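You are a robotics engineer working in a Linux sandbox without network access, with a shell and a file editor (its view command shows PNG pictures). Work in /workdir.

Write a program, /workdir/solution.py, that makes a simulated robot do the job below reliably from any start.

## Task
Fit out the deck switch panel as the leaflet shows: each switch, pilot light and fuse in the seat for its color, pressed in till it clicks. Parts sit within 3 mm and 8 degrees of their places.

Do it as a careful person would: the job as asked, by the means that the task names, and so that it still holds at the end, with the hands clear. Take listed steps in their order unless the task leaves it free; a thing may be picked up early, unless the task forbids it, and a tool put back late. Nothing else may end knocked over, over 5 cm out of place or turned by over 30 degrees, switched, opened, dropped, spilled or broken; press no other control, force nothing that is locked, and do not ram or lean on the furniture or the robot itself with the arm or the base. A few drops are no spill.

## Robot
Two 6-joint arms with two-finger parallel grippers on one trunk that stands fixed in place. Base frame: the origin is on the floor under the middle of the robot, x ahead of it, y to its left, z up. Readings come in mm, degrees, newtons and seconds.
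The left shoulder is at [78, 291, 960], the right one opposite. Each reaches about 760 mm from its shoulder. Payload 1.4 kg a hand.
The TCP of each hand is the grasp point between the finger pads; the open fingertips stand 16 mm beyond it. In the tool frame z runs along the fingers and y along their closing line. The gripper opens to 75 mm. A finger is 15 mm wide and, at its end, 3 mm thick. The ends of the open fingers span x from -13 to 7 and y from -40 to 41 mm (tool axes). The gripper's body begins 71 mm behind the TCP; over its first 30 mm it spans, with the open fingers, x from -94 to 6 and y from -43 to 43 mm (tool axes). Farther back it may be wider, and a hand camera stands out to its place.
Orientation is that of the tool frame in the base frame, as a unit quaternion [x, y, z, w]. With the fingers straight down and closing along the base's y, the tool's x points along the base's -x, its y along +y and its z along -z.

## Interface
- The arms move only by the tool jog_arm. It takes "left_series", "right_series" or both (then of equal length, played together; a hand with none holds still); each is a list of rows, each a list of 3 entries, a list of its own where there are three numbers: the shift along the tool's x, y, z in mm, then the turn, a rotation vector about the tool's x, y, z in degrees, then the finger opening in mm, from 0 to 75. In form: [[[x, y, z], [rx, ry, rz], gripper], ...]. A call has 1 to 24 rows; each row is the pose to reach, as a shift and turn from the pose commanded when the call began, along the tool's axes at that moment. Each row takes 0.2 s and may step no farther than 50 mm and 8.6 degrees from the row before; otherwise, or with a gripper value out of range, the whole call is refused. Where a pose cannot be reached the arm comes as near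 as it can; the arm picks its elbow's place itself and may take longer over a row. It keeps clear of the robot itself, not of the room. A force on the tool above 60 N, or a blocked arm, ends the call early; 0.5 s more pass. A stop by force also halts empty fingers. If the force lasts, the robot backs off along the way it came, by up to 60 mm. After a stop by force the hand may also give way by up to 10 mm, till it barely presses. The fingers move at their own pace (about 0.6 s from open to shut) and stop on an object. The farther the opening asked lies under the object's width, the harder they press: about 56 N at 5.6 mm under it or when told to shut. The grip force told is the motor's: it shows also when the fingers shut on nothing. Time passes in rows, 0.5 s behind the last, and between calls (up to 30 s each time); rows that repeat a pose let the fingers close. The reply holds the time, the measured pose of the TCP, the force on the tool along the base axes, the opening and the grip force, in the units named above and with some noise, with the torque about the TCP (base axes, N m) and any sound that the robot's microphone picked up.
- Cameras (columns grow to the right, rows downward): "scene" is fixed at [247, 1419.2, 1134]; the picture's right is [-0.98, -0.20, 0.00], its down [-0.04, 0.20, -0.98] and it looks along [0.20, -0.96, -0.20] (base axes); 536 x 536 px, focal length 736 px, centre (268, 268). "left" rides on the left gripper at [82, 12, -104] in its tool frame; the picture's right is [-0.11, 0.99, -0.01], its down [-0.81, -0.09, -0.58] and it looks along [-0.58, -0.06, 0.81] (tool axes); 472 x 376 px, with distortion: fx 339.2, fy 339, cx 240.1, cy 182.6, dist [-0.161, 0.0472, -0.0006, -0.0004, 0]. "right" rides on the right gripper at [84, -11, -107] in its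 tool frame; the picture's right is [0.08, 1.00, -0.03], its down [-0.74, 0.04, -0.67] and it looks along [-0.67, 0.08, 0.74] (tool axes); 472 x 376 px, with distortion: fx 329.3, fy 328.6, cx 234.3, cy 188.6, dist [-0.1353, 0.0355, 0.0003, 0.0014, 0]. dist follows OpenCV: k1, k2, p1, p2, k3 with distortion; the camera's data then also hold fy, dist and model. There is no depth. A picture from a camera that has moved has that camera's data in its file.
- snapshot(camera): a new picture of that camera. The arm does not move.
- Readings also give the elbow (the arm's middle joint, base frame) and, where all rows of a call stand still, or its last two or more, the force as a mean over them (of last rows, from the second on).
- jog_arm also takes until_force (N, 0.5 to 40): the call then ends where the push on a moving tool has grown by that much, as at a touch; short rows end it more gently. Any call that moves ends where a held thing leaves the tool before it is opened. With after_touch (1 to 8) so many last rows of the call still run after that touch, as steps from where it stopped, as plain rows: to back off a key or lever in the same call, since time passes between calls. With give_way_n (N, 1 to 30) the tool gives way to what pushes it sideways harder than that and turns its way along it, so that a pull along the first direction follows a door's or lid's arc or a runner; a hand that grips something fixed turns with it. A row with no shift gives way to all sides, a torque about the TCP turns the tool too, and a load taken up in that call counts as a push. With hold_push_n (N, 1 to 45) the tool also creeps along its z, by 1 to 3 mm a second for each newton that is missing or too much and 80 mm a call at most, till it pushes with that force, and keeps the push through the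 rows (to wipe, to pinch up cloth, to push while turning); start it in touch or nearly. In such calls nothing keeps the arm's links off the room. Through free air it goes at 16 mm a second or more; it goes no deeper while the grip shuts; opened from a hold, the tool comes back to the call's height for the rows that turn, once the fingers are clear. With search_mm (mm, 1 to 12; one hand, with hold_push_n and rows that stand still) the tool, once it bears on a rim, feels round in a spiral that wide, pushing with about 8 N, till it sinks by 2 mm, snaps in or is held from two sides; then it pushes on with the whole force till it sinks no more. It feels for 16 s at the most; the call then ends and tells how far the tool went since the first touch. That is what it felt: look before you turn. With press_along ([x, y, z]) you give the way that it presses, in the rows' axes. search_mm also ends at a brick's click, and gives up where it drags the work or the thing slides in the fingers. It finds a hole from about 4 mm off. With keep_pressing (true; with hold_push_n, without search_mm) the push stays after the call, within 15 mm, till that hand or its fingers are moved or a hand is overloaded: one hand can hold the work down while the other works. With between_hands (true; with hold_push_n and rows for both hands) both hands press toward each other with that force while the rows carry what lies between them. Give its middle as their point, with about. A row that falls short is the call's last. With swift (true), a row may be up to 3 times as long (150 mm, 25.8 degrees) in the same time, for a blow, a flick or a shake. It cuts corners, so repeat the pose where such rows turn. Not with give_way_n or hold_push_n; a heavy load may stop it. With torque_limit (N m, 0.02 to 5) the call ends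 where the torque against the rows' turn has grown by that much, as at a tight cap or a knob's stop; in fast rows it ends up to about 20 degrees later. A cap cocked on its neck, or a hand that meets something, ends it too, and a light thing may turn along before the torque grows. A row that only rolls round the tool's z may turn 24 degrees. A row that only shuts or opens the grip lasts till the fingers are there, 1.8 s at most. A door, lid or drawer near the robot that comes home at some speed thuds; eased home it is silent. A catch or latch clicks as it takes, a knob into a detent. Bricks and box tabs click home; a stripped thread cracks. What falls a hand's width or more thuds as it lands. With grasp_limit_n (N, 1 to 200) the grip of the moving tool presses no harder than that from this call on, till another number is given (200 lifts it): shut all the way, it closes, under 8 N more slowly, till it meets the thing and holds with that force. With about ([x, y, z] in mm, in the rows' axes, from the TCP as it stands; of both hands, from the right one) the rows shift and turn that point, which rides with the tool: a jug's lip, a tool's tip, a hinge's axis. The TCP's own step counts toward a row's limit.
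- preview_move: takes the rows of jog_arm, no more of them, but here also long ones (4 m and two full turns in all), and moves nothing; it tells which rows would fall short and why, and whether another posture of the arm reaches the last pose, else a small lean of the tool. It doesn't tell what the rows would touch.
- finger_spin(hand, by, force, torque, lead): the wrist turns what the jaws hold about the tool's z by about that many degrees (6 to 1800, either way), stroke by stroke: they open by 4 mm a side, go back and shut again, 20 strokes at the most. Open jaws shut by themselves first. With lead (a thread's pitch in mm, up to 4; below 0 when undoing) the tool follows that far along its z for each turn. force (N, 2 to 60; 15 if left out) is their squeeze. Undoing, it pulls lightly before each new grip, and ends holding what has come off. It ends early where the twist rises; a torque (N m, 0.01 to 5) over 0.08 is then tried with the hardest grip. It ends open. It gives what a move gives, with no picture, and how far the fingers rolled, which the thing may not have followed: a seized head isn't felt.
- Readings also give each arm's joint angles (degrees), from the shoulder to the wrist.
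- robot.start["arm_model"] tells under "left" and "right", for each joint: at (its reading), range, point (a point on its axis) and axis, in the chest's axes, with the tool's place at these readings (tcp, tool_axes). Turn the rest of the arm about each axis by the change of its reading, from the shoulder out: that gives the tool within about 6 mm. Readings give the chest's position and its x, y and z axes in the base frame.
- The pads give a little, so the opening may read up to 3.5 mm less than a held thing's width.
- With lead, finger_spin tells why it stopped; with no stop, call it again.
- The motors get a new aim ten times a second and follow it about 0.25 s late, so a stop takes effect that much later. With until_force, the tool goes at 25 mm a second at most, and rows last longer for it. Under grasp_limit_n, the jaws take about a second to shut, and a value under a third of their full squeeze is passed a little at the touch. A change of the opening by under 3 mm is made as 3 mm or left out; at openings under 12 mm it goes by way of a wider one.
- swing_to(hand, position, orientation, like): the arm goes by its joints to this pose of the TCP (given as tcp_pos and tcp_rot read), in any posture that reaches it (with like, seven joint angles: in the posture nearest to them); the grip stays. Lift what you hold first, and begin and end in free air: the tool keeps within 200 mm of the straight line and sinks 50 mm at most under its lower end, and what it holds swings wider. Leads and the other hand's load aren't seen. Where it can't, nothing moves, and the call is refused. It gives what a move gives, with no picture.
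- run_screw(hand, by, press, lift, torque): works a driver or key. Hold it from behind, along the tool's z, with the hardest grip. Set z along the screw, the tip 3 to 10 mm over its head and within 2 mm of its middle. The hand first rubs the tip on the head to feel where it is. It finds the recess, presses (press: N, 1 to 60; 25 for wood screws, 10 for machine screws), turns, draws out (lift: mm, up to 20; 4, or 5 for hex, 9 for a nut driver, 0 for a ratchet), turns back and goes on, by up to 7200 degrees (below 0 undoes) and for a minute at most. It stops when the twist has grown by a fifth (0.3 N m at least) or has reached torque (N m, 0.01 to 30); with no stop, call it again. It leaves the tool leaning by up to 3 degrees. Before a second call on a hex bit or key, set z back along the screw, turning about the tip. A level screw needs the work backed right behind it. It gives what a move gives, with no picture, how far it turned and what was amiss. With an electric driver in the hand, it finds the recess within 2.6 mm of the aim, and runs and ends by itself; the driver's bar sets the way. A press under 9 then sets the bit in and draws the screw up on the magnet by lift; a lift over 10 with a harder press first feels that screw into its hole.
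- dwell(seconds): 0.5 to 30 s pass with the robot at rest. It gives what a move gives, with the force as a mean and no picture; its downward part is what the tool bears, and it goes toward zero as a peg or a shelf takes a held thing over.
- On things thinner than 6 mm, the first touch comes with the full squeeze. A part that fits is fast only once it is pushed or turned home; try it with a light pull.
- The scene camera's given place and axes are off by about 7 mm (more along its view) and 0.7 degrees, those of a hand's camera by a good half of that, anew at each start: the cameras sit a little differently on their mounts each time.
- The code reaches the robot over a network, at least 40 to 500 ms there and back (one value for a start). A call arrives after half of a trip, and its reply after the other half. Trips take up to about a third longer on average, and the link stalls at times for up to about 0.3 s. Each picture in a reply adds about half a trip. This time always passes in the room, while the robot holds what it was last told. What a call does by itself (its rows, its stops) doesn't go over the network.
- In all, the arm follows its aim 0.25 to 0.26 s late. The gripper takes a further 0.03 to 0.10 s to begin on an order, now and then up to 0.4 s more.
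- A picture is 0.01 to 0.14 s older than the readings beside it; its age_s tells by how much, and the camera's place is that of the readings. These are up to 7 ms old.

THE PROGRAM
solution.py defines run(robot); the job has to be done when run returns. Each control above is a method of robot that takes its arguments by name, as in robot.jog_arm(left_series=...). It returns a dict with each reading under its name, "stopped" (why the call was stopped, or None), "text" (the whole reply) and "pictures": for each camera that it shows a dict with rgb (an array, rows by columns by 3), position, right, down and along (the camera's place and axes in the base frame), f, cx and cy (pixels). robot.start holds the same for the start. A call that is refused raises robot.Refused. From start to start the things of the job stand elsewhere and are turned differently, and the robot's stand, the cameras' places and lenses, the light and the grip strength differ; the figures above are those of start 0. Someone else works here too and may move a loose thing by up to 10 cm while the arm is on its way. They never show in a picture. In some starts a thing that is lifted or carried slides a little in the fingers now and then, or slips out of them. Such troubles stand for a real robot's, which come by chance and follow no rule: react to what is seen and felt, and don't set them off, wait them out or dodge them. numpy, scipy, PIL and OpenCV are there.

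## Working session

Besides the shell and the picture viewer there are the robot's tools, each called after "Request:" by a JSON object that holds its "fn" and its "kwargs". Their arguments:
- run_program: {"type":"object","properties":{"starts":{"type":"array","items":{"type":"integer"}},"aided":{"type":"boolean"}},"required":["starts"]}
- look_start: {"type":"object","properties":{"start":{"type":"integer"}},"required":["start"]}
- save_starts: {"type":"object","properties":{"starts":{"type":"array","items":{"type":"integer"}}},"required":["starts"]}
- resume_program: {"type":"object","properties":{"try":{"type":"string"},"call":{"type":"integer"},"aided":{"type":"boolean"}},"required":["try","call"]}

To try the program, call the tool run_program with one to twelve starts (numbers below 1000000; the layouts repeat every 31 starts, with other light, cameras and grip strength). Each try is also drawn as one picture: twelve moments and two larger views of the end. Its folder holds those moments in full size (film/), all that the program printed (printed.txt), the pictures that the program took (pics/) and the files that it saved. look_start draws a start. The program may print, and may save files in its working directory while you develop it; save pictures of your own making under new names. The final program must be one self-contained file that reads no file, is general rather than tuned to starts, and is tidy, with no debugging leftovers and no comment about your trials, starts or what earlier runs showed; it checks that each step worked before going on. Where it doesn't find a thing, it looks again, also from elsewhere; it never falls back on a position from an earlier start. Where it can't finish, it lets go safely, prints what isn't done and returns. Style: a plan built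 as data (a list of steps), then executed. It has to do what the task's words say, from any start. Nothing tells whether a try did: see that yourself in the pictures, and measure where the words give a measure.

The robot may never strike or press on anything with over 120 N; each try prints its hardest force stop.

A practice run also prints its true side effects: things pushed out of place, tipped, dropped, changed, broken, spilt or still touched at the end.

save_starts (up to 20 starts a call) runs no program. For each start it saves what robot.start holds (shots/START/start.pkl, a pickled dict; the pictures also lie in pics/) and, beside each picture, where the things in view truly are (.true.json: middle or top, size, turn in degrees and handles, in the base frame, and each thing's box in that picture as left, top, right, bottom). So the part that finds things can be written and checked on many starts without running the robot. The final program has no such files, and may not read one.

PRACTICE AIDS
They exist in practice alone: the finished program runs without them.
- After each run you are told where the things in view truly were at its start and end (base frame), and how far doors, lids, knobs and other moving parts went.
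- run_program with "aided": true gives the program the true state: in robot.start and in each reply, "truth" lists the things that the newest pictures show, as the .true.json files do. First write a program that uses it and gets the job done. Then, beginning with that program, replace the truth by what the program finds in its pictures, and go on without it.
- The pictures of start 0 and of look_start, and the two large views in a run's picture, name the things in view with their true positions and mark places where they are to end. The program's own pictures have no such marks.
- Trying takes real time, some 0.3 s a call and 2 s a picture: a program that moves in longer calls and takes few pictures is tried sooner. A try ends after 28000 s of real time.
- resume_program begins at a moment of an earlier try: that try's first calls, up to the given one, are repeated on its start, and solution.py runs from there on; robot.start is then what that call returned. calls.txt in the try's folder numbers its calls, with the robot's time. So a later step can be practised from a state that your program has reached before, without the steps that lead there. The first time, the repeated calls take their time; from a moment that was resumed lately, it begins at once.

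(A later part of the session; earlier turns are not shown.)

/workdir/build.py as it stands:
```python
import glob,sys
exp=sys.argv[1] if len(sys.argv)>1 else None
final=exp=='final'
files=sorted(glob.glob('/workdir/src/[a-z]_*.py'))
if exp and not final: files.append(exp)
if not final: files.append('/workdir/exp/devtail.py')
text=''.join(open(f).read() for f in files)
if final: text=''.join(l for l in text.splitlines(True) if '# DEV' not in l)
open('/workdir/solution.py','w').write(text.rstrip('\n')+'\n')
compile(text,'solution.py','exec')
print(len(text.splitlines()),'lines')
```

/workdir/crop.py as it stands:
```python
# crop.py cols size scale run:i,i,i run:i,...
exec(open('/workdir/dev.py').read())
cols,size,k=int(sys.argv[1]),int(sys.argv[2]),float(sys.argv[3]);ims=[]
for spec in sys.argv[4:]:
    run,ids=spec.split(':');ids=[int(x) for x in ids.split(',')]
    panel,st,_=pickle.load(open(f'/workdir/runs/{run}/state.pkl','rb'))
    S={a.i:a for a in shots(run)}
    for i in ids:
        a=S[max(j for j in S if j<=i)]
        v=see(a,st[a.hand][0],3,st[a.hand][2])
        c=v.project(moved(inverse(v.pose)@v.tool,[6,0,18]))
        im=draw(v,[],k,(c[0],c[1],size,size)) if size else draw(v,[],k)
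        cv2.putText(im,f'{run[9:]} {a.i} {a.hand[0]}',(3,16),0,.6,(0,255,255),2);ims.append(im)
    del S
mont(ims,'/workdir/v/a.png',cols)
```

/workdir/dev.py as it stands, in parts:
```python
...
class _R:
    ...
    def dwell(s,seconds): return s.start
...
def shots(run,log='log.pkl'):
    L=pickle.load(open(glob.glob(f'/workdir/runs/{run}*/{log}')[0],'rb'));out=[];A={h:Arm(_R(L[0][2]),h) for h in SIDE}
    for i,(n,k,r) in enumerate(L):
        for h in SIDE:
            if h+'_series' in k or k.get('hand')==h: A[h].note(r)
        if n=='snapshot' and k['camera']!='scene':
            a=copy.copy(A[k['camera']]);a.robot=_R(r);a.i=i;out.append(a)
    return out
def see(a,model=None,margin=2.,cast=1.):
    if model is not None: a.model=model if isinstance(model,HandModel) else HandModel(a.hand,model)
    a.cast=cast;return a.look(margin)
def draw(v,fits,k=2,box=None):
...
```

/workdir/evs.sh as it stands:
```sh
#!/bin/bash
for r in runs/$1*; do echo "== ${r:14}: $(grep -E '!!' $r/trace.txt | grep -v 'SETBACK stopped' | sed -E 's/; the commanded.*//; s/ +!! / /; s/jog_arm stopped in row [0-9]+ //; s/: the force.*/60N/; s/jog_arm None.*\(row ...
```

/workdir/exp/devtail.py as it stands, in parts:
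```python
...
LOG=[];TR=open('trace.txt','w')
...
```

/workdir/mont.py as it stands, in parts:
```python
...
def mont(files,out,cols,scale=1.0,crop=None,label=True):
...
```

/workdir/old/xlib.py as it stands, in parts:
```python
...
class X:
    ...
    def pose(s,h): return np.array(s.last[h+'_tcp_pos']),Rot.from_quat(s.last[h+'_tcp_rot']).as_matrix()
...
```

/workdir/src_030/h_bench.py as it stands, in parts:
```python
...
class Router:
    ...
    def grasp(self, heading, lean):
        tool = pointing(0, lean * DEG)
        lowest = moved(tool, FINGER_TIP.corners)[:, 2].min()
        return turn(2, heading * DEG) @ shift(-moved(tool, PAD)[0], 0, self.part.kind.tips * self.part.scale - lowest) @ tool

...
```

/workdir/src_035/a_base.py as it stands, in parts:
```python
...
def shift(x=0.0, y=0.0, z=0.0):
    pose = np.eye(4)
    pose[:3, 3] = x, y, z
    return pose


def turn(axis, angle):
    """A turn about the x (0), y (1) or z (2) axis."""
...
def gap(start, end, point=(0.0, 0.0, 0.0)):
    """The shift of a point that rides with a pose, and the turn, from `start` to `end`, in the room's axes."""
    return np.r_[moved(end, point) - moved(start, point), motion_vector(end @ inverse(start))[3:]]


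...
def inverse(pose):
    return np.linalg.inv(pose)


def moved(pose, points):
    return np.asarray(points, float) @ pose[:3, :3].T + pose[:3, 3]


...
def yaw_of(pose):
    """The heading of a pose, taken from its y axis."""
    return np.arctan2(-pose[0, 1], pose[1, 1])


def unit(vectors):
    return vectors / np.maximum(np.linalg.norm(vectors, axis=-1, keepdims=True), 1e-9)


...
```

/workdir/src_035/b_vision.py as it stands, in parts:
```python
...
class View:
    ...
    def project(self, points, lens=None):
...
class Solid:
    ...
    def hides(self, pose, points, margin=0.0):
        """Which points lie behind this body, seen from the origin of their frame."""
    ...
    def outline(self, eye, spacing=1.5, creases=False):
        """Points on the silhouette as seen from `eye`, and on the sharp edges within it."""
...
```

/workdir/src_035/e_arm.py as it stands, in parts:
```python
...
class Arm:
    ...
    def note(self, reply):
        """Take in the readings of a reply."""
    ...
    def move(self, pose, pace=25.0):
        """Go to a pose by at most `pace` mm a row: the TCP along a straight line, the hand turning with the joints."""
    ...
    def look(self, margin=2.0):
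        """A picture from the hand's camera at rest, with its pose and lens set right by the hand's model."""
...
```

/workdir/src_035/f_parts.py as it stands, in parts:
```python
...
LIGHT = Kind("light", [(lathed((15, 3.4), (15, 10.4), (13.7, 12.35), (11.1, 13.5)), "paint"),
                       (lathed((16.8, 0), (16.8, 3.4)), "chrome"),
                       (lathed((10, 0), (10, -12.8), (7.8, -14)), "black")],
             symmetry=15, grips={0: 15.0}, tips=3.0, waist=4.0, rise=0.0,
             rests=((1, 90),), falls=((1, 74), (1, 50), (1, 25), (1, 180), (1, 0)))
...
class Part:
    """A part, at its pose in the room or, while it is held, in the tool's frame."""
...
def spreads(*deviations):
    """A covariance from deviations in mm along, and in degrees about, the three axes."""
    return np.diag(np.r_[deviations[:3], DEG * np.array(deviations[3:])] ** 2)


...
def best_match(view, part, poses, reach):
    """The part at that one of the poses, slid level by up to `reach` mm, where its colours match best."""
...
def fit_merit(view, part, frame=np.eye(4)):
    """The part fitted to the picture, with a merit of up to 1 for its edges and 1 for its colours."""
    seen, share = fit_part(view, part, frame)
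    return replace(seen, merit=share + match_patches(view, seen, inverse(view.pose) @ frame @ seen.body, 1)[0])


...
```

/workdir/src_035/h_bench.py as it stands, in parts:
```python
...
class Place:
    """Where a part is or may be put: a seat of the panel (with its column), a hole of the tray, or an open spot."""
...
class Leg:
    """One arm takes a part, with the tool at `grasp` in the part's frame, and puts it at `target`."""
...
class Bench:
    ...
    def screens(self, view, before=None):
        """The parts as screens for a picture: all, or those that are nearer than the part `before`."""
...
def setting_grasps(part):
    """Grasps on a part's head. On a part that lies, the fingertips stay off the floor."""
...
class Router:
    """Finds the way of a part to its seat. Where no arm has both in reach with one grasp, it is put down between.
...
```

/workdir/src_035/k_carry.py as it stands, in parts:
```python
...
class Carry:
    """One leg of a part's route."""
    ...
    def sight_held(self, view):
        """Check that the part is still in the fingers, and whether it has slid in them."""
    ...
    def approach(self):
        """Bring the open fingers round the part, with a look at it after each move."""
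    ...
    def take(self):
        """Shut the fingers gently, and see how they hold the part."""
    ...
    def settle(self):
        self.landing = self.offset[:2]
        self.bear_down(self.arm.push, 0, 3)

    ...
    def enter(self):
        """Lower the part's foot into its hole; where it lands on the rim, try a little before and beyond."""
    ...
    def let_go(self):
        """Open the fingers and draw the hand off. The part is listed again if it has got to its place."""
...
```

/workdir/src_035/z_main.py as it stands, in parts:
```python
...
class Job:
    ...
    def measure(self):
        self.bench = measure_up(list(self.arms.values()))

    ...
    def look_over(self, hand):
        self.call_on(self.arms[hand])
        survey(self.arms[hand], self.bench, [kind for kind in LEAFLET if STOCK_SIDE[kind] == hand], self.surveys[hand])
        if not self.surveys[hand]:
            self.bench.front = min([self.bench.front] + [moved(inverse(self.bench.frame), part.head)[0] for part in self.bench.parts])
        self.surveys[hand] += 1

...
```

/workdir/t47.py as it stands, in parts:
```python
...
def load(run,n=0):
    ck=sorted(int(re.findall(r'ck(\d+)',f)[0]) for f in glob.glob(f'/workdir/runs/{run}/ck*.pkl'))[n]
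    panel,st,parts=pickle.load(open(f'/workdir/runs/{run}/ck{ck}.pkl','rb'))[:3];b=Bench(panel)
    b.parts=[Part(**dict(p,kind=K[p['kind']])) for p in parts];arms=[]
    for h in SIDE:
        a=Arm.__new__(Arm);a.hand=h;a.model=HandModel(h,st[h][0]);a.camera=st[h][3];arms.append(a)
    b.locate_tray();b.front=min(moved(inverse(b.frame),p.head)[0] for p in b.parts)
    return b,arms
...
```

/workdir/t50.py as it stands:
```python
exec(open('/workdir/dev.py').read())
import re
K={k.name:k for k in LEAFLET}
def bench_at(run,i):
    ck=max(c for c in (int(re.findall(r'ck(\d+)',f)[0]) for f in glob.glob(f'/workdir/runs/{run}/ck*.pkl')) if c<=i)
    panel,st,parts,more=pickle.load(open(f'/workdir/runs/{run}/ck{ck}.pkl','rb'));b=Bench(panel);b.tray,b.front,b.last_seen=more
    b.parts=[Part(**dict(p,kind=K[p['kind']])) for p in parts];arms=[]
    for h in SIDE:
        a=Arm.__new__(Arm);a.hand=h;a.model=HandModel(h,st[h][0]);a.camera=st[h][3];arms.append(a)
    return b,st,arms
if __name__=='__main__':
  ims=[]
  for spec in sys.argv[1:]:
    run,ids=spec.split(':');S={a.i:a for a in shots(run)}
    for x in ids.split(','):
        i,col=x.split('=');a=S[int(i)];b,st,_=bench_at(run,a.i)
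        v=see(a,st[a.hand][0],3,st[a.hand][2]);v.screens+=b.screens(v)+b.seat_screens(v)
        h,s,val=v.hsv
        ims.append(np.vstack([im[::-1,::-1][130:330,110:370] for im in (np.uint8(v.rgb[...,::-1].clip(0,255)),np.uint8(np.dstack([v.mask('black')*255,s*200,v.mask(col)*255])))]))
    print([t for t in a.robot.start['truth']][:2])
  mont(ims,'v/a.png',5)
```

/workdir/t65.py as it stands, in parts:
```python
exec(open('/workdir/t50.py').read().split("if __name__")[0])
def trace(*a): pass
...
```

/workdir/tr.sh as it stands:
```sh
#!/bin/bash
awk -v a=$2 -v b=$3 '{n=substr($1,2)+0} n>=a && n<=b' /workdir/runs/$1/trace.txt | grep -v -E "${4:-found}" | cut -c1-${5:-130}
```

```bash
cd /workdir && cat > exp/g1.py <<'E'


def run(robot):
    job = Job(robot)
    job.measure()
    job.look_over("right")
    bench, arm = job.bench, job.arms["right"]
    rng = np.random.default_rng(int(bench.scale * 1e5))
    out = open("grip.txt", "w")
    for n in range(30):
        lights = [p for p in bench.parts if p.kind is LIGHT]
        if not lights:
            break
        part = lights[n % len(lights)]
        router = Router(bench, [arm], part)
        want = rng.choice([26, 42, 52])
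        holds = router.holds(router.start)
        if not holds:
            continue
        (a, grasp), (c, twist) = min(holds.items(), key=lambda h: abs(h[0][1].lean - want))
        ahead = (1.5 + n * 0.17) if n % 3 else -(3 + n * 0.25)
        dz = rng.choice([0, 0, 1.5])
        leg = Leg(arm, twist @ shift(-ahead, 0, dz) @ grasp.pose, grasp.width, Place(part.pose, None, True), 0)
        carry = Carry(bench, part, leg)
        ws = []
        try:
            try:
                carry.approach()
                carry.target = Place(part.pose, None, True)
                carry.take()
                ws.append(arm.opening)
                arm.move(shift(z=carry.depth + 10) @ arm.tool, 6)
                carry.sight_held(arm.look())
                for k in range(4):
                    arm.move(shift(z=6 * (-1) ** k) @ arm.tool, 6)
                    arm.note(robot.dwell(seconds=8))
                    ws.append(arm.opening)
                first = carry.held.head
                carry.sight_held(arm.look())
                ws.append((carry.held.head - first)[::2].round(1))
                carry.enter()
                carry.settle()
            finally:
                if carry.held:
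                    off = gap(grasp.pose, inverse(twist) @ inverse(carry.held.pose))
                    print(len(LOG), grasp.lean, "want %.1f %.1f got %.1f %.1f" % (ahead, dz, -off[0], off[2]), "scale %.2f" % bench.scale, *ws, "OK" if carry.holds() else "LOST", file=out, flush=True)
                carry.let_go()
        except Setback as e:
            trace("!! SETBACK", e)
E
python build.py exp/g1.py
```

```text
2062 lines
```

Request:
{"fn": "run_program", "kwargs": {"starts": [145,142,146,140]}}

```text
start 145: the program ran to its end; ended at 2814 s after 1115 calls; force stops 1, the hardest at 60 N; side effects: sp lamp0 on the floor; picture: runs/036_start145/film.png
truly, at the start (base frame, mm): rocker switch middle [478.0, 243.0, 764.0], turned 89.0 degrees; pilot light middle [395.0, -366.0, 766.0], turned 155.0 degrees; fuse middle [586.0, -382.0, 771.0], turned -95.0 degrees; rocker switch middle [580.0, 395.0, 764.0], turned 114.0 degrees; pilot light middle [452.0, -371.0, 766.0], turned -119.0 degrees; fuse middle [529.0, -377.0, 771.0], turned 85.0 degrees; rocker switch middle [574.0, 275.0, 764.0], turned -84.0 degrees; pilot light middle [465.0, -216.0, 766.0], turned -36.0 degrees; fuse middle [535.0, -300.0, 771.0], turned 85.0 degrees; rocker switch middle [651.0, 331.0, 764.0], turned 81.0 degrees; pilot light middle [401.0, -289.0, 766.0], turned 70.0 degrees; fuse middle [542.0, -223.0, 771.0], turned 85.0 degrees; rocker switch middle [463.0, 315.0, 764.0], turned -89.0 degrees; pilot light middle [458.0, -294.0, 766.0], turned -172.0 degrees; fuse middle [592.0, -305.0, 771.0], turned 85.0 degrees; rocker switch middle [388.0, 349.0, 764.0], turned 114.0 degrees
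truly, at the end (base frame, mm): rocker switch middle [478.0, 243.0, 764.0], turned 89.0 degrees; fuse middle [564.0, -382.0, 771.0], turned -94.0 degrees; rocker switch middle [580.0, 395.0, 764.0], turned 114.0 degrees; pilot light middle [432.0, -371.0, 766.0], turned -117.0 degrees; fuse middle [507.0, -377.0, 771.0], turned 85.0 degrees; rocker switch middle [574.0, 275.0, 764.0], turned -84.0 degrees; pilot light middle [442.0, -218.0, 766.0], turned -39.0 degrees; fuse middle [514.0, -300.0, 771.0], turned 85.0 degrees; rocker switch middle [651.0, 331.0, 764.0], turned 81.0 degrees; pilot light middle [379.0, -290.0, 766.0], turned 70.0 degrees; fuse middle [520.0, -223.0, 771.0], turned 85.0 degrees; rocker switch middle [463.0, 315.0, 764.0], turned -89.0 degrees; pilot light middle [438.0, -294.0, 766.0], turned -170.0 degrees; fuse middle [571.0, -305.0, 771.0], turned 85.0 degrees; rocker switch middle [388.0, 349.0, 764.0], turned 114.0 degrees; pilot light middle [385.0, -213.0, 766.0], turned -124.0 degrees
real 3650 s cpu 63

start 142: the program ran to its end; ended at 2505 s after 1133 calls; force stops 0; side effects: none; picture: runs/036_start142/film.png
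truly, at the start (base frame, mm): rocker switch middle [473.0, 264.0, 761.0], turned -83.0 degrees; pilot light middle [382.0, -242.0, 763.0], turned 39.0 degrees; fuse middle [500.0, -402.0, 768.0], turned -94.0 degrees; rocker switch middle [504.0, 434.0, 761.0], turned -116.0 degrees; pilot light middle [370.0, -392.0, 763.0], turned -130.0 degrees; fuse middle [511.0, -252.0, 768.0], turned -94.0 degrees; rocker switch middle [538.0, 376.0, 761.0], turned 101.0 degrees; pilot light middle [376.0, -317.0, 763.0], turned 121.0 degrees; fuse middle [505.0, -327.0, 768.0], turned -96.0 degrees; rocker switch middle [629.0, 418.0, 761.0], turned 65.0 degrees; pilot light middle [436.0, -246.0, 763.0], turned -25.0 degrees; fuse middle [560.0, -331.0, 768.0], turned -94.0 degrees; rocker switch middle [565.0, 295.0, 761.0], turned 77.0 degrees; pilot light middle [425.0, -396.0, 763.0], turned -163.0 degrees; fuse middle [554.0, -406.0, 768.0], turned -94.0 degrees; rocker switch middle [375.0, 211.0, 761.0], turned 58.0 degrees
truly, at the end (base frame, mm): rocker switch middle [473.0, 264.0, 761.0], turned -83.0 degrees; pilot light middle [368.0, -244.0, 763.0], turned 42.0 degrees; fuse middle [488.0, -402.0, 768.0], turned -93.0 degrees; rocker switch middle [504.0, 434.0, 761.0], turned -116.0 degrees; pilot light middle [388.0, -317.0, 772.0], turned 154.0 degrees; fuse middle [497.0, -253.0, 768.0], turned -94.0 degrees; rocker switch middle [538.0, 376.0, 761.0], turned 101.0 degrees; pilot light middle [362.0, -319.0, 763.0], turned 84.0 degrees; fuse middle [493.0, -327.0, 768.0], turned -93.0 degrees; rocker switch middle [629.0, 418.0, 761.0], turned 65.0 degrees; pilot light middle [421.0, -249.0, 763.0], turned -20.0 degrees; fuse middle [548.0, -330.0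, 768.0], turned -93.0 degrees; rocker switch middle [565.0, 295.0, 761.0], turned 77.0 degrees; pilot light middle [412.0, -397.0, 763.0], turned -167.0 degrees; fuse middle [543.0, -405.0, 768.0], turned -92.0 degrees; rocker switch middle [375.0, 211.0, 761.0], turned 58.0 degrees
real 3353 s cpu 62

start 146: the program ran to its end; ended at 2770 s after 1154 calls; force stops 0; side effects: none; picture: runs/036_start146/film.png
truly, at the start (base frame, mm): rocker switch middle [349.0, 197.0, 754.0], turned 97.0 degrees; pilot light middle [443.0, -253.0, 756.0], turned 88.0 degrees; fuse middle [630.0, -260.0, 760.0], turned 92.0 degrees; rocker switch middle [343.0, 389.0, 754.0], turned -108.0 degrees; pilot light middle [440.0, -328.0, 756.0], turned -122.0 degrees; fuse middle [632.0, -184.0, 760.0], turned 88.0 degrees; rocker switch middle [571.0, 373.0, 754.0], turned 82.0 degrees; pilot light middle [446.0, -177.0, 756.0], turned 30.0 degrees; fuse middle [571.0, -333.0, 760.0], turned 84.0 degrees; rocker switch middle [642.0, 475.0, 754.0], turned -87.0 degrees; pilot light middle [496.0, -330.0, 756.0], turned -82.0 degrees; fuse middle [627.0, -335.0, 760.0], turned 88.0 degrees; rocker switch middle [336.0, 260.0, 754.0], turned -80.0 degrees; pilot light middle [501.0, -179.0, 756.0], turned -80.0 degrees; fuse middle [577.0, -182.0, 760.0], turned 88.0 degrees; rocker switch middle [482.0, 351.0, 754.0], turned -46.0 degrees
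truly, at the end (base frame, mm): rocker switch middle [349.0, 197.0, 754.0], turned 97.0 degrees; pilot light middle [417.0, -258.0, 756.0], turned 117.0 degrees; fuse middle [603.0, -259.0, 760.0], turned 90.0 degrees; rocker switch middle [343.0, 389.0, 754.0], turned -108.0 degrees; pilot light middle [417.0, -333.0, 756.0], turned -109.0 degrees; fuse middle [604.0, -183.0, 760.0], turned 89.0 degrees; rocker switch middle [571.0, 373.0, 754.0], turned 82.0 degrees; pilot light middle [416.0, -181.0, 756.0], turned 35.0 degrees; fuse middle [546.0, -333.0, 760.0], turned 89.0 degrees; rocker switch middle [642.0, 475.0, 754.0], turned -87.0 degrees; pilot light middle [472.0, -333.0, 756.0], turned -83.0 degrees; fuse middle [602.0, -334.0, 760.0], turned 89.0 degrees; rocker switch middle [336.0, 260.0, 754.0], turned -80.0 degrees; pilot light middle [472.0, -182.0, 756.0], turned -78.0 degrees; fuse middle [548.0, -183.0, 760.0], turned 90.0 degrees; rocker switch middle [482.0, 351.0, 754.0], turned -46.0 degrees
real 3735 s cpu 67

start 140: the program ran to its end; ended at 2616 s after 1168 calls; force stops 0; side effects: none; picture: runs/036_start140/film.png
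truly, at the start (base frame, mm): rocker switch middle [583.0, 462.0, 762.0], turned -153.0 degrees; pilot light middle [379.0, -384.0, 764.0], turned 174.0 degrees; fuse middle [516.0, -387.0, 768.0], turned -88.0 degrees; rocker switch middle [525.0, 371.0, 762.0], turned 122.0 degrees; pilot light middle [381.0, -305.0, 764.0], turned 71.0 degrees; fuse middle [578.0, -232.0, 768.0], turned -88.0 degrees; rocker switch middle [492.0, 282.0, 762.0], turned 88.0 degrees; pilot light middle [437.0, -385.0, 764.0], turned 64.0 degrees; fuse middle [518.0, -309.0, 768.0], turned -92.0 degrees; rocker switch middle [597.0, 358.0, 762.0], turned -130.0 degrees; pilot light middle [441.0, -228.0, 764.0], turned 6.0 degrees; fuse middle [575.0, -310.0, 768.0], turned -92.0 degrees; rocker switch middle [420.0, 460.0, 762.0], turned -121.0 degrees; pilot light middle [439.0, -307.0, 764.0], turned 160.0 degrees; fuse middle [520.0, -230.0, 768.0], turned 88.0 degrees; rocker switch middle [598.0, 303.0, 762.0], turned -102.0 degrees
truly, at the end (base frame, mm): rocker switch middle [583.0, 462.0, 762.0], turned -153.0 degrees; pilot light middle [359.0, -388.0, 764.0], turned 178.0 degrees; fuse middle [496.0, -384.0, 768.0], turned -85.0 degrees; rocker switch middle [525.0, 371.0, 762.0], turned 122.0 degrees; pilot light middle [356.0, -309.0, 764.0], turned 76.0 degrees; fuse middle [549.0, -226.0, 768.0], turned -85.0 degrees; rocker switch middle [492.0, 282.0, 762.0], turned 88.0 degrees; pilot light middle [416.0, -386.0, 764.0], turned 73.0 degrees; fuse middle [494.0, -305.0, 768.0], turned -88.0 degrees; rocker switch middle [597.0, 358.0, 762.0], turned -130.0 degrees; pilot light middle [412.0, -229.0, 764.0], turned 10.0 degrees; fuse middle [551.0, -304.0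, 768.0], turned -88.0 degrees; rocker switch middle [420.0, 460.0, 762.0], turned -121.0 degrees; pilot light middle [414.0, -307.0, 764.0], turned 162.0 degrees; fuse middle [491.0, -227.0, 768.0], turned 92.0 degrees; rocker switch middle [598.0, 303.0, 762.0], turned -102.0 degrees
real 3520 s cpu 60
```

```bash
cd /workdir && python build.py; python - <<'E'
import glob,re,numpy as np
R=[]
for f in glob.glob('runs/036*/grip.txt'):
    for l in open(f):
        t=l.replace('[',' ').replace(']',' ').split();w=[float(x) for x in t[10:-1]]
        R.append((int(t[1]),float(t[6]),float(t[7]),w,t[-1],f[14:17],t[0],float(t[9])))
for lo,hi in ((0,32),(33,46),(47,60)):
    print('lean',lo,hi)
    print(' '.join(f"{r[1]}/{r[2]}:{r[3][0]-15*r[7]:.1f}"+(f">{r[3][4]-15*r[7]:.1f}" if len(r[3])>4 and abs(r[3][4]-r[3][0])>.35 else '')+(f" **LOST {r[5]} {r[6]} {r[3]}**" if r[4]!='OK' else '') for r in sorted(R,key=lambda r:r[1]) if lo<=r[0]<=hi and r[3]))
print([r for r in R if not r[3]])
E
./evs.sh 036
```

```text
2013 lines
lean 0 32
-10.4/1.0:-2.1>-3.5 **LOST 142 972 [12.9, 12.6, 12.2, 11.8, 11.5, 0.8, -0.0]** -9.7/1.1:-1.6 -9.0/-0.7:-1.6 -8.6/1.3:-1.7>-2.4 -8.2/0.2:-1.3 -7.8/1.5:-1.2 -7.4/0.2:-1.2>-1.6 -7.0/-0.3:-0.9 -6.3/-0.9:-0.3 -5.4/-0.6:-0.9 -5.2/0.2:-0.9 -4.3/0.9:-0.9 -3.8/0.9:-1.2 -2.9/0.1:-0.9 -1.9/1.8:-0.9 0.7/-0.2:-1.2 1.1/0.5:-1.2 1.6/-0.7:-0.9 1.7/-0.6:-1.2 2.0/-0.3:-0.9 2.2/-1.4:-0.9 2.6/-0.4:-1.2 2.8/-0.8:-0.9 3.1/-0.9:-0.9 3.2/0.1:-1.3 3.3/-0.5:-0.9 3.3/-0.7:-1.2 3.4/-0.2:-1.3 3.6/2.1:-1.2 4.2/0.6:-0.9 4.3/0.7:-1.2 4.4/1.5:-0.9 4.4/-0.8:-1.2 4.4/0.5:-1.3 5.0/0.3:-1.2 5.3/1.0:-1.2 5.4/-0.8:-0.9 5.4/-0.3:-1.2 5.4/1.4:-1.2 6.0/-0.1:-1.2 6.2/-0.0:-0.9 6.2/0.3:-1.3 6.2/-0.5:-1.2 6.4/0.1:-0.9 6.4/0.9:-1.2
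lean 33 46
-10.5/0.3:-1.7>-2.1 -10.5/0.3:-2.2 **LOST 145 1040 [13.3, 13.0, 0.0]** -9.3/-0.3:-0.9>-1.3 -9.2/-0.9:-1.2 -9.2/-0.6:-1.2 -8.4/2.6:-1.3 -8.1/0.8:-1.3 -8.0/-0.2:-1.2 -7.1/0.5:-1.3 -7.1/-0.0:-0.9 -6.2/0.2:-0.9 -5.6/1.5:-0.9 -5.0/0.8:-1.2 -4.1/0.1:-0.2>-0.8 -3.8/0.6:-0.8 -2.6/0.5:-0.9 1.6/1.6:-1.2 2.2/0.2:-1.2 2.3/0.7:-1.2 2.3/-0.2:-0.9 2.6/-0.2:-1.2 4.4/-0.0:-1.2 4.6/-0.3:-0.9 4.7/-0.5:-1.2 4.7/0.7:-1.3 4.8/-0.8:-1.2 4.9/0.3:-1.3 5.3/0.2:-2.1 **LOST 142 830 [12.9, 12.6, 0.0]** 5.4/1.6:-1.2 5.6/0.8:-1.2 7.1/-0.9:-1.2
lean 47 60
-8.5/0.5:-1.2 -6.6/1.0:-1.2 -6.4/0.2:-1.2 -6.0/-1.0:-1.2 -5.7/0.2:-1.2 -3.7/1.9:-1.2 -3.5/-0.3:-1.2 -1.9/-0.4:-0.3>-0.8 -0.8/0.4:-0.9 1.5/0.5:-0.9 2.0/1.3:-1.2 2.0/-1.0:-0.1 2.1/2.0:-0.9 2.4/2.3:-1.6 2.6/-1.0:0.0 3.0/0.1:-1.3 3.4/-0.9:-0.7 3.6/1.3:-1.3 4.0/0.6:-0.9 4.0/-1.5:-1.2 4.2/-1.1:0.6 4.2/-1.1:-1.2 4.6/1.8:-1.2 5.2/1.8:-1.3 5.3/-0.4:-0.9 5.4/-0.3:-1.3 5.4/-0.6:-1.2 5.6/2.1:-1.3 5.7/-1.9:-1.2 5.7/-1.5:-1.3 6.0/0.9:-1.2 6.4/1.0:-1.2 6.7/0.8:-1.2 6.9/1.3:-1.6 7.2/1.1:-1.2 8.9/-0.6:-1.3
[(42, 5.9, 1.8, [], 'LOST', '142', '934', 1.0), (52, 6.5, -1.3, [], 'LOST', '142', '994', 1.0), (26, -0.9, 4.9, [], 'LOST', '145', '413', 1.03), (42, 5.5, 2.9, [], 'LOST', '146', '1043', 1.01)]
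== 140: #748  the arm would meet the robot's body|#751  the arm would meet the robot's body|#754  the arm would meet the robot's body|#755 REFUSED jog_arm row 1 steps farther than a ro|#759 row 1 steps farther than a row can; nothing m|#1009  the arm would meet the robot's body|#1014 the part is not where it was|
== 142: #521 the part is not where it was|#828 (right hand): the held thing left the tool|#861 SLID 3.2 [0.98, 1.21, 1.33, 1.21]|#936 the fingers missed the part|#970 (right hand): the held thing left the tool|#996 the fingers missed the part|
== 145: #415 the fingers missed the part|#661 (right hand)60N|#1037 dwell None ['heard: thud, thud']|#1038 (right hand): the held thing left the tool|
== 146: #1045 the fingers missed the part|
```

```bash
cd /workdir && cat > t68.py <<'E'
import glob,re,sys,numpy as np,pickle
for d in sorted(sum((glob.glob('runs/%s*'%p) for p in sys.argv[1:]),[])):
    sc=pickle.load(open(d+'/state.pkl','rb'))[0][4];o=[];cur=None
    for l in open(d+'/trace.txt'):
        m=re.match(r'#(\d+) [a-z]+ (fuse|light|switch) \d.* ([lr]) w\d+ lean(-?\d+)',l.split('>')[0])
        if m: cur=[m[3]] if m[2]=='light' else None;o+=[cur] if cur else [];continue
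        m=re.match(r'#(\d+)\s+held \S+ w (\S+)',l) or re.match(r'#(\d+)\s+shut .* (\S+)$',l)
        if m and cur: cur.append(round(10*(15*sc-float(m[2]))))
    print(d[14:],' '.join(c[0]+'>'.join(str(x) for i,x in enumerate(c[1:]) if i==0 or x!=c[i]) for c in o if len(c)>1))
E
python t68.py 032 035; python crop.py 5 90 3 035_start145:534,543,724 036_start142:823,825; ./tr.sh 036_start142 812 828 xx 90
```

```text
124 r10 l10 l13 r-4 l10 r10 r13
131 r7 l-2 r9 r11 r11 r9
133 l6 l-4>-2 r-2 l10 l10 r10 r10
134 l13 r143 r3 l10 r10 r10 r10 r10
135 l-4 r-4 l16 r-4 r13 r13 r13
137 l12 l-8>-7 r-1>1>3 l11 r12 r11
138 l-10 l12 r-3>-2>-1 r-8>-6 r11 r11
139 l-3 r-3 r15 r13 r16 r15
140 r-6>1 r11 r3>6>8 r8>11 r11 r-6
141 r10>12 r10 r12 r10 r10 r-7
142 l-2>9 r-5 r-2>6 r9 r9 r2>6
143 r11 l-2 l-6>-4 r6>8 r11 r11 r11
125 l-3 l-3 r16 r16 r16 r16
126 l-3 l2 r-3 l14 r14>15 r14
127 l-3>8>12 l-7 r12 r12 r12 r12
128 l-10 l4>9>11 r11 l15 r0 r11 r11
129 l-5 l10 r10 r10 r10 r10
130 l3 r10>11 r10>11 l-6 r13 r11>13
132 l9 l9 r9 r9 r-1 r9
136 l-4 l-4>-1>1 r-1>1>4 r8>11>13 r1>4>6 r1>4>6
144 l10>13 l10 r-8 l10 r10 r-4
145 l12 r16>19 r12 l12 r9 r12 r12
146 l13 l-6 r11>13 r11 r11 r-3>0>2>11
147 l14 l14 r2>4 r15 r14 r14
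#812    part 1.58 -1.0 -0.2 0.5 | 0.0 -0.0 0.1
#814    part 1.36 0.8 -0.3 -0.1 | -0.0 0.0 -0.5
#819    part 1.44 0.9 0.1 -0.2 | -0.0 0.0 -0.3
#819   at part 4 -0.3 0.3 0.2 | 0.1 -0.4 -0.1
#820   shut 0.7 -0.3 0.3 | -0.1 -0.1 0.1 12.9
#823    held 1.60 w 12.9 0.4 -0.1 -0.2 | -0.0 0.2 -0.0
#828 !! jog_arm stopped in row 1 (right hand): the held thing left the tool; the commanded
```

View /workdir/v/a.png

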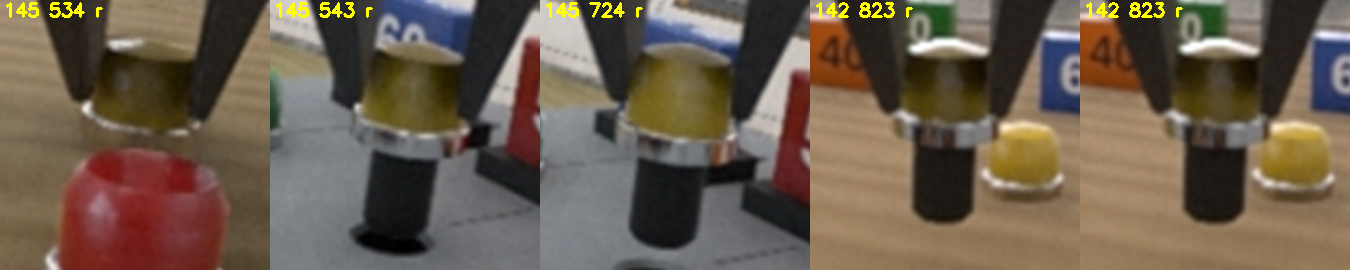

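```bash
cd /workdir && cat > t69.py <<'E'
exec(open('/workdir/t50.py').read().split("if __name__")[0])
def trace(*a): pass
out=[]
for d in sorted(sum((glob.glob('runs/%s*'%p) for p in sys.argv[2:]),[])):
    run=d[5:];S={a.i:a for a in shots(run)};panel,st,_=pickle.load(open(d+'/state.pkl','rb'));cur=None
    for l in open(d+'/trace.txt'):
        m=re.match(r'#(\d+) ([a-z]+) (fuse|light|switch) \d \[(.*?)\].* ([lr]) w(\d+) lean(-?\d+)',l.split('>')[0])
        if m: cur=dict(run=run,i=int(m[1]),col=m[2],kind=m[3],head=np.array(m[4].split(),float),w=int(m[6]),lean=int(m[7]),part=[],held=[],st=st,panel=panel);out.append(cur);continue
        m=re.match(r'#(\d+)\s+(held|part) (\S+) (?:w \S+ )?(\S+) (\S+) (\S+)',l)
        if m and cur:
            a=S[int(m[1])];cur[m[2]].append((int(m[1]),float(m[3]),np.array(m.groups()[3:],float),(a.robot.start,{k:v for k,v in vars(a).items() if k not in('robot','model')})))
pickle.dump([c for c in out if c['kind']=='light'],open(sys.argv[1],'wb'))
E
python t69.py li.pkl 032 035; cat > t70.py <<'E'
exec(open('/workdir/t50.py').read().split("if __name__")[0])
def trace(*a): pass
def vw(c,s):
    a=Arm.__new__(Arm);vars(a).update(s[3][1]);a.robot=_R(s[3][0]);return see(a,c['st'][a.hand][0],2,c['st'][a.hand][2])
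def free(c,s):
    p=Part(LIGHT,c['col'],c['panel'][4],np.eye(4));g=min(setting_grasps(p),key=lambda g:abs(g.lean-c['lean']));v=vw(c,s)
    p.pose=inverse(g.pose);ray=unit(p.head-(inverse(v.tool)@v.pose)[:3,3])
    D=spreads(1.5,1,1.5,1,2,.5);D[:3,:3]+=np.outer(ray,ray)*64
    f=max((fit_merit(v,replace(p,pose=shift(*ray*k)@p.pose,doubt=D),v.tool) for k in (-4,0,5,10)),key=lambda f:f.merit)
    return moved(g.pose,f.head)-moved(g.pose,p.head),f.merit,np.sqrt(ray@f.doubt[:3,:3]@ray)
if __name__=='__main__':
  C=[c for c in pickle.load(open('li.pkl','rb')) if len(c['held'])>=3];R=[]
  for c in C:
    F=[free(c,s) for s in c['held'][:3]];v=vw(c,c['held'][0]);hd=turn(2,yaw_of(v.tool))[:3,0]
    R.append([c['lean'],*[f[0][0] for f in F],*[f[1] for f in F],F[0][2],c['held'][0][2]@hd,c['part'][0][2]@hd,sum(s[2] for s in c['part'])@hd,sum(s[2] for s in c['part'])[2]])
  R=np.array(R);pickle.dump(R,open('liR.pkl','wb'));m=np.median(R[:,1:4],axis=1);np.set_printoptions(precision=1)
  print(np.percentile(m,[0,5,25,50,75,95,100]),'scatter',(R[:,1:4]-m[:,None]).std(axis=0))
  for i in np.argsort(-np.abs(m))[:14]: print(C[i]['run'][9:],C[i]['i'],C[i]['col'],R[i])
  for col in ('red','green','yellow'):
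    k=np.array([c['col']==col for c in C]);print(col,m[k].mean().round(1),m[k].std().round(1),'first corr',R[k,9].mean().round(1),R[k,9].std().round(1))
  print(np.corrcoef(np.c_[m,R[:,[0,8,9,10,11]]].T)[0].round(2).tolist())
E
python t70.py
```

```text
[-10.8  -2.5  -0.2   0.9   2.4   5.3  16.8] scatter [2.6 1.9 2.4]
125 513 yellow [30.  16.8 20.3  2.2  1.2  1.3  1.5  3.1  0.6  5.9  4.9 -0.8]
130 563 red [30.   6.7 17.4 14.4  1.5  1.5  1.3  2.3  1.   2.8  3.2 -0.4]
143 509 yellow [ 44.   14.3 -10.8 -12.    1.    1.1   1.3   4.1   1.8   1.5   1.9   0.5]
124 559 green [44.   9.   9.6  3.2  1.5  1.4  1.3  1.6  1.6  1.8  1.8 -0.5]
126 620 yellow [36.   7.6  6.7 10.7  1.7  1.3  1.5  2.5  1.4  0.9  1.  -0.6]
141 486 green [50.   6.6  7.3  7.3  1.6  1.6  1.6  1.1  1.6  1.1  1.1 -1.1]
137 597 yellow [38.  12.7  7.1 -0.1  1.6  1.4  1.4  3.   1.8  1.1  0.1  0.5]
145 473 green [42.  -5.6  0.8 -7.3  1.3  1.1  1.5  1.8 -1.8  3.   2.2  0.7]
144 636 yellow [34.   5.8  5.4 -3.3  1.7  1.5  1.3  1.8  1.8 -1.4 -0.9  0.7]
141 630 yellow [28.   6.3  5.4 -9.3  1.7  1.5  1.4  1.5  0.7  2.   1.4 -0. ]
145 518 yellow [42.   4.9  6.2  4.7  1.8  1.5  1.5  1.3  2.2 -5.  -3.4  0.5]
144 562 green [46.   4.6  5.9  4.4  1.5  1.5  1.4  1.2 -0.7  0.1  1.2 -1.2]
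142 971 green [42.   4.7  0.3  4.4  1.5  1.2  1.6  1.7  1.2  2.6  3.2 -0.3]
135 630 red [38.   4.4  4.6  3.1  1.8  1.5  1.6  2.   1.4  0.8  0.1 -0.1]
red 0.8 2.5 first corr 2.1 1.4
green 1.2 2.3 first corr 1.4 1.4
yellow 1.8 3.7 first corr 1.5 2.3
[1.0, -0.04, 0.47, -0.06, -0.13, -0.14]
```

```bash
cd /workdir && cat > t71.py <<'E'
exec(open('/workdir/t70.py').read().split("if __name__=='__main__':\n  C")[0])
C=[c for c in pickle.load(open('li.pkl','rb')) if len(c['held'])>=3];R=pickle.load(open('liR.pkl','rb'));ims=[]
for i in np.argsort(-np.abs(R[:,9]-1.6))[:5]:
    c=C[i];b,_,_=bench_at(c['run'],c['i']);p=min(b.parts,key=lambda p:np.linalg.norm(p.head-c['head']));print(c['run'],c['i'],c['col'],R[i].round(1))
    v=vw(c,c['part'][0]);v.screens+=b.screens(v,p)
    guess=best_match(v,replace(p,doubt=p.doubt+spreads(4,4,1.2,0,0,4)),[p.pose],10);f=fit_merit(v,guess);print('  ',guess.head-p.head,guess.merit,f.head-p.head,f.merit,np.sqrt(np.diag(p.doubt))[:3],np.sqrt(np.diag(f.doubt))[:3])
    px=v.project(moved(inverse(v.pose),p.head));ims.append(draw(v,v.fits[-1:],5,(*px,56,56)))
mont(ims,'v/a.png',5)
E
python t71.py
```

```text
035_start128 761 red [34.   0.   0.4 -0.1  1.8  1.5  1.6  1.1  0.5  8.2  8.  -0.3]
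   [5.86 0.91 0.  ] 0.8474870017331022 [ 7.27  1.04 -0.77] 1.8403880070546736 [0.93 0.45 1.45] [1.8  0.24 1.12]
035_start145 518 yellow [42.   4.9  6.2  4.7  1.8  1.5  1.5  1.3  2.2 -5.  -3.4  0.5]
   [-5.8  -0.81 -0.  ] 0.8786666666666667 [-5.37 -0.66  1.34] 1.849314623530176 [0.6  0.59 1.41] [1.94 0.23 1.03]
032_start140 528 yellow [44.   3.   5.7  3.   1.7  1.4  1.6  1.3  2.  -4.3 -1.6 -0.9]
   [-4.14 -0.97  0.  ] 0.8761467889908257 [-4.31 -0.86  0.04] 1.801277850589777 [0.68 0.65 1.42] [1.86 0.2  0.99]
032_start140 638 yellow [26.   2.7  2.5  2.3  1.5  1.7  1.6  1.6  2.  -4.2 -2.9  0.5]
   [-3.49 -0.4   0.  ] 0.9066147859922179 [-4.18  0.19  0.74] 1.9138381201044385 [1.05 0.27 1.43] [1.58 0.22 1.34]
032_start134 583 yellow [40.   0.  -0.9  0.8  1.5  1.5  1.6  1.5 -0.3 -4.1 -0.3 -1.6]
   [ 0.72 -0.09 -0.  ] 0.7678958785249458 [ 1.33  1.68 -0.46] 1.6879477454698693 [0.89 1.07 1.42] [1.54 1.97 0.72]
```

View /workdir/v/a.png

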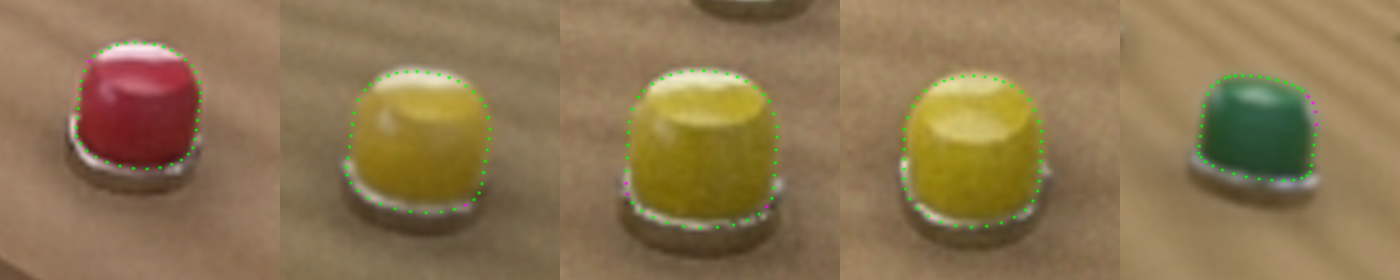

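```bash
cd /workdir && cat > t72.py <<'E'
exec(open('/workdir/t70.py').read().split("if __name__=='__main__':\n  C")[0])
C=[c for c in pickle.load(open('li.pkl','rb')) if len(c['held'])>=3];D=[]
for c in C:
    b,_,_=bench_at(c['run'],c['i']);p=min(b.parts,key=lambda p:np.linalg.norm(p.head-c['head']))
    if np.linalg.norm(p.head-c['head'])>1 or p.column is not None: continue
    v=vw(c,c['part'][0]);v.screens+=b.screens(v,p);v.l0=v.light
    D.append((c,p,v,best_match(v,replace(p,doubt=p.doubt+spreads(4,4,1.2,0,0,4)),[p.pose],10)))
old=Part.outline
def base(rows): return rows[:,2]<3.5
def nobase(s,eye): r=old(s,eye);return r[~base(r)]
def bez(s,eye):
    r=LIGHT.bodies[1][0].outline(eye);return r[~LIGHT.bodies[0][0].hides(shift(*-eye),r[:,:3]-eye,0.3)]
def chroma(k):
    def f(v): m=v.l0.mean(axis=2,keepdims=True);return np.float32((v.l0+3)*(60/(m+3))**k)
    return f
def test(name,outline=old,img=None):
    Part.outline=outline;E=[]
    for c,p,v,g in D:
        v.light=img(v) if img else v.l0
        f=fit_merit(v,g);d=f.head-p.head;ray=unit(p.head-v.pose[:3,3]);d=d-ray*d[2]/ray[2]
        E.append((d@unit(ray*[1,1,0]),f.merit))
    E=np.array(E);runs=np.array([c['run']+c['part'][0][3][1]['hand'] for c,*_ in D]);res=np.array([e-np.median(E[runs==r,0]) for e,r in zip(E[:,0],runs)])
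    print(name,*[f"{col[0]} {E[k,0].mean():.1f}±{E[k,0].std():.1f}" for col in ('red','green','yellow') for k in [np.array([c['col']==col for c,*_ in D])]],'low',np.sort(E[:,0])[:5].round(1),'high',np.sort(E[:,0])[-4:].round(1),'res %.2f'%res.std(),'m',np.percentile(E[:,1],[0,50]).round(2))
if __name__=='__main__':
  test('old');test('nobase',nobase);test('+bez',lambda s,e:np.vstack([old(s,e),bez(s,e)]));test('nobase+bez',lambda s,e:np.vstack([nobase(s,e),bez(s,e)]))
  for k in (.4,.7,1): test('chroma%s'%k,old,chroma(k));test(' +bez',lambda s,e:np.vstack([old(s,e),bez(s,e)]),chroma(k))
E
python t72.py
```

```text
old r 1.1±1.5 g 0.4±1.6 y 0.8±1.8 low [-4.6 -4.3 -3.4 -3.3 -2.9] high [3.7 4.6 5.2 6.1] res 0.79 m [1.59 1.82]
nobase r 0.6±1.7 g -0.1±1.9 y 0.7±1.6 low [-5.  -4.  -3.7 -3.6 -3.5] high [3.6 4.6 5.  6. ] res 1.06 m [1.57 1.81]
+bez r 1.0±1.5 g 0.4±1.5 y 0.8±1.6 low [-4.4 -3.7 -3.3 -2.7 -2.6] high [3.7 4.5 5.1 6. ] res 0.72 m [1.61 1.77]
nobase+bez r 0.9±1.5 g 0.3±1.5 y 0.7±1.6 low [-4.5 -3.8 -3.3 -2.9 -2.7] high [3.7 4.4 5.1 5.9] res 0.71 m [1.58 1.77]
chroma0.4 r 1.1±1.5 g 0.5±1.5 y 0.9±1.7 low [-4.6 -3.6 -3.4 -3.2 -3.1] high [3.8 4.7 5.3 6.2] res 0.80 m [1.57 1.84]
 +bez r 1.0±1.5 g 0.4±1.5 y 0.8±1.6 low [-4.5 -3.6 -3.3 -2.6 -2.5] high [3.7 4.6 5.2 6.1] res 0.73 m [1.61 1.79]
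chroma0.7 r 1.2±1.5 g 0.5±1.6 y 0.9±1.8 low [-4.8 -3.9 -3.5 -3.3 -2.9] high [3.8 4.8 5.3 6.3] res 0.85 m [1.6  1.85]
 +bez r 1.1±1.5 g 0.4±1.5 y 0.8±1.7 low [-4.5 -3.8 -3.6 -3.2 -2.6] high [3.8 4.7 5.2 6.1] res 0.80 m [1.4  1.78]
chroma1 r 1.4±1.5 g 0.1±1.9 y 1.1±1.8 low [-5.5 -4.6 -3.4 -3.2 -3.1] high [4.1 4.8 5.5 6.5] res 1.19 m [1.33 1.76]
 +bez r 1.4±1.5 g 0.2±1.8 y 1.1±1.8 low [-4.6 -4.4 -3.3 -3.1 -2.9] high [4.1 4.8 5.4 6.4] res 1.11 m [1.2 1.6]
```

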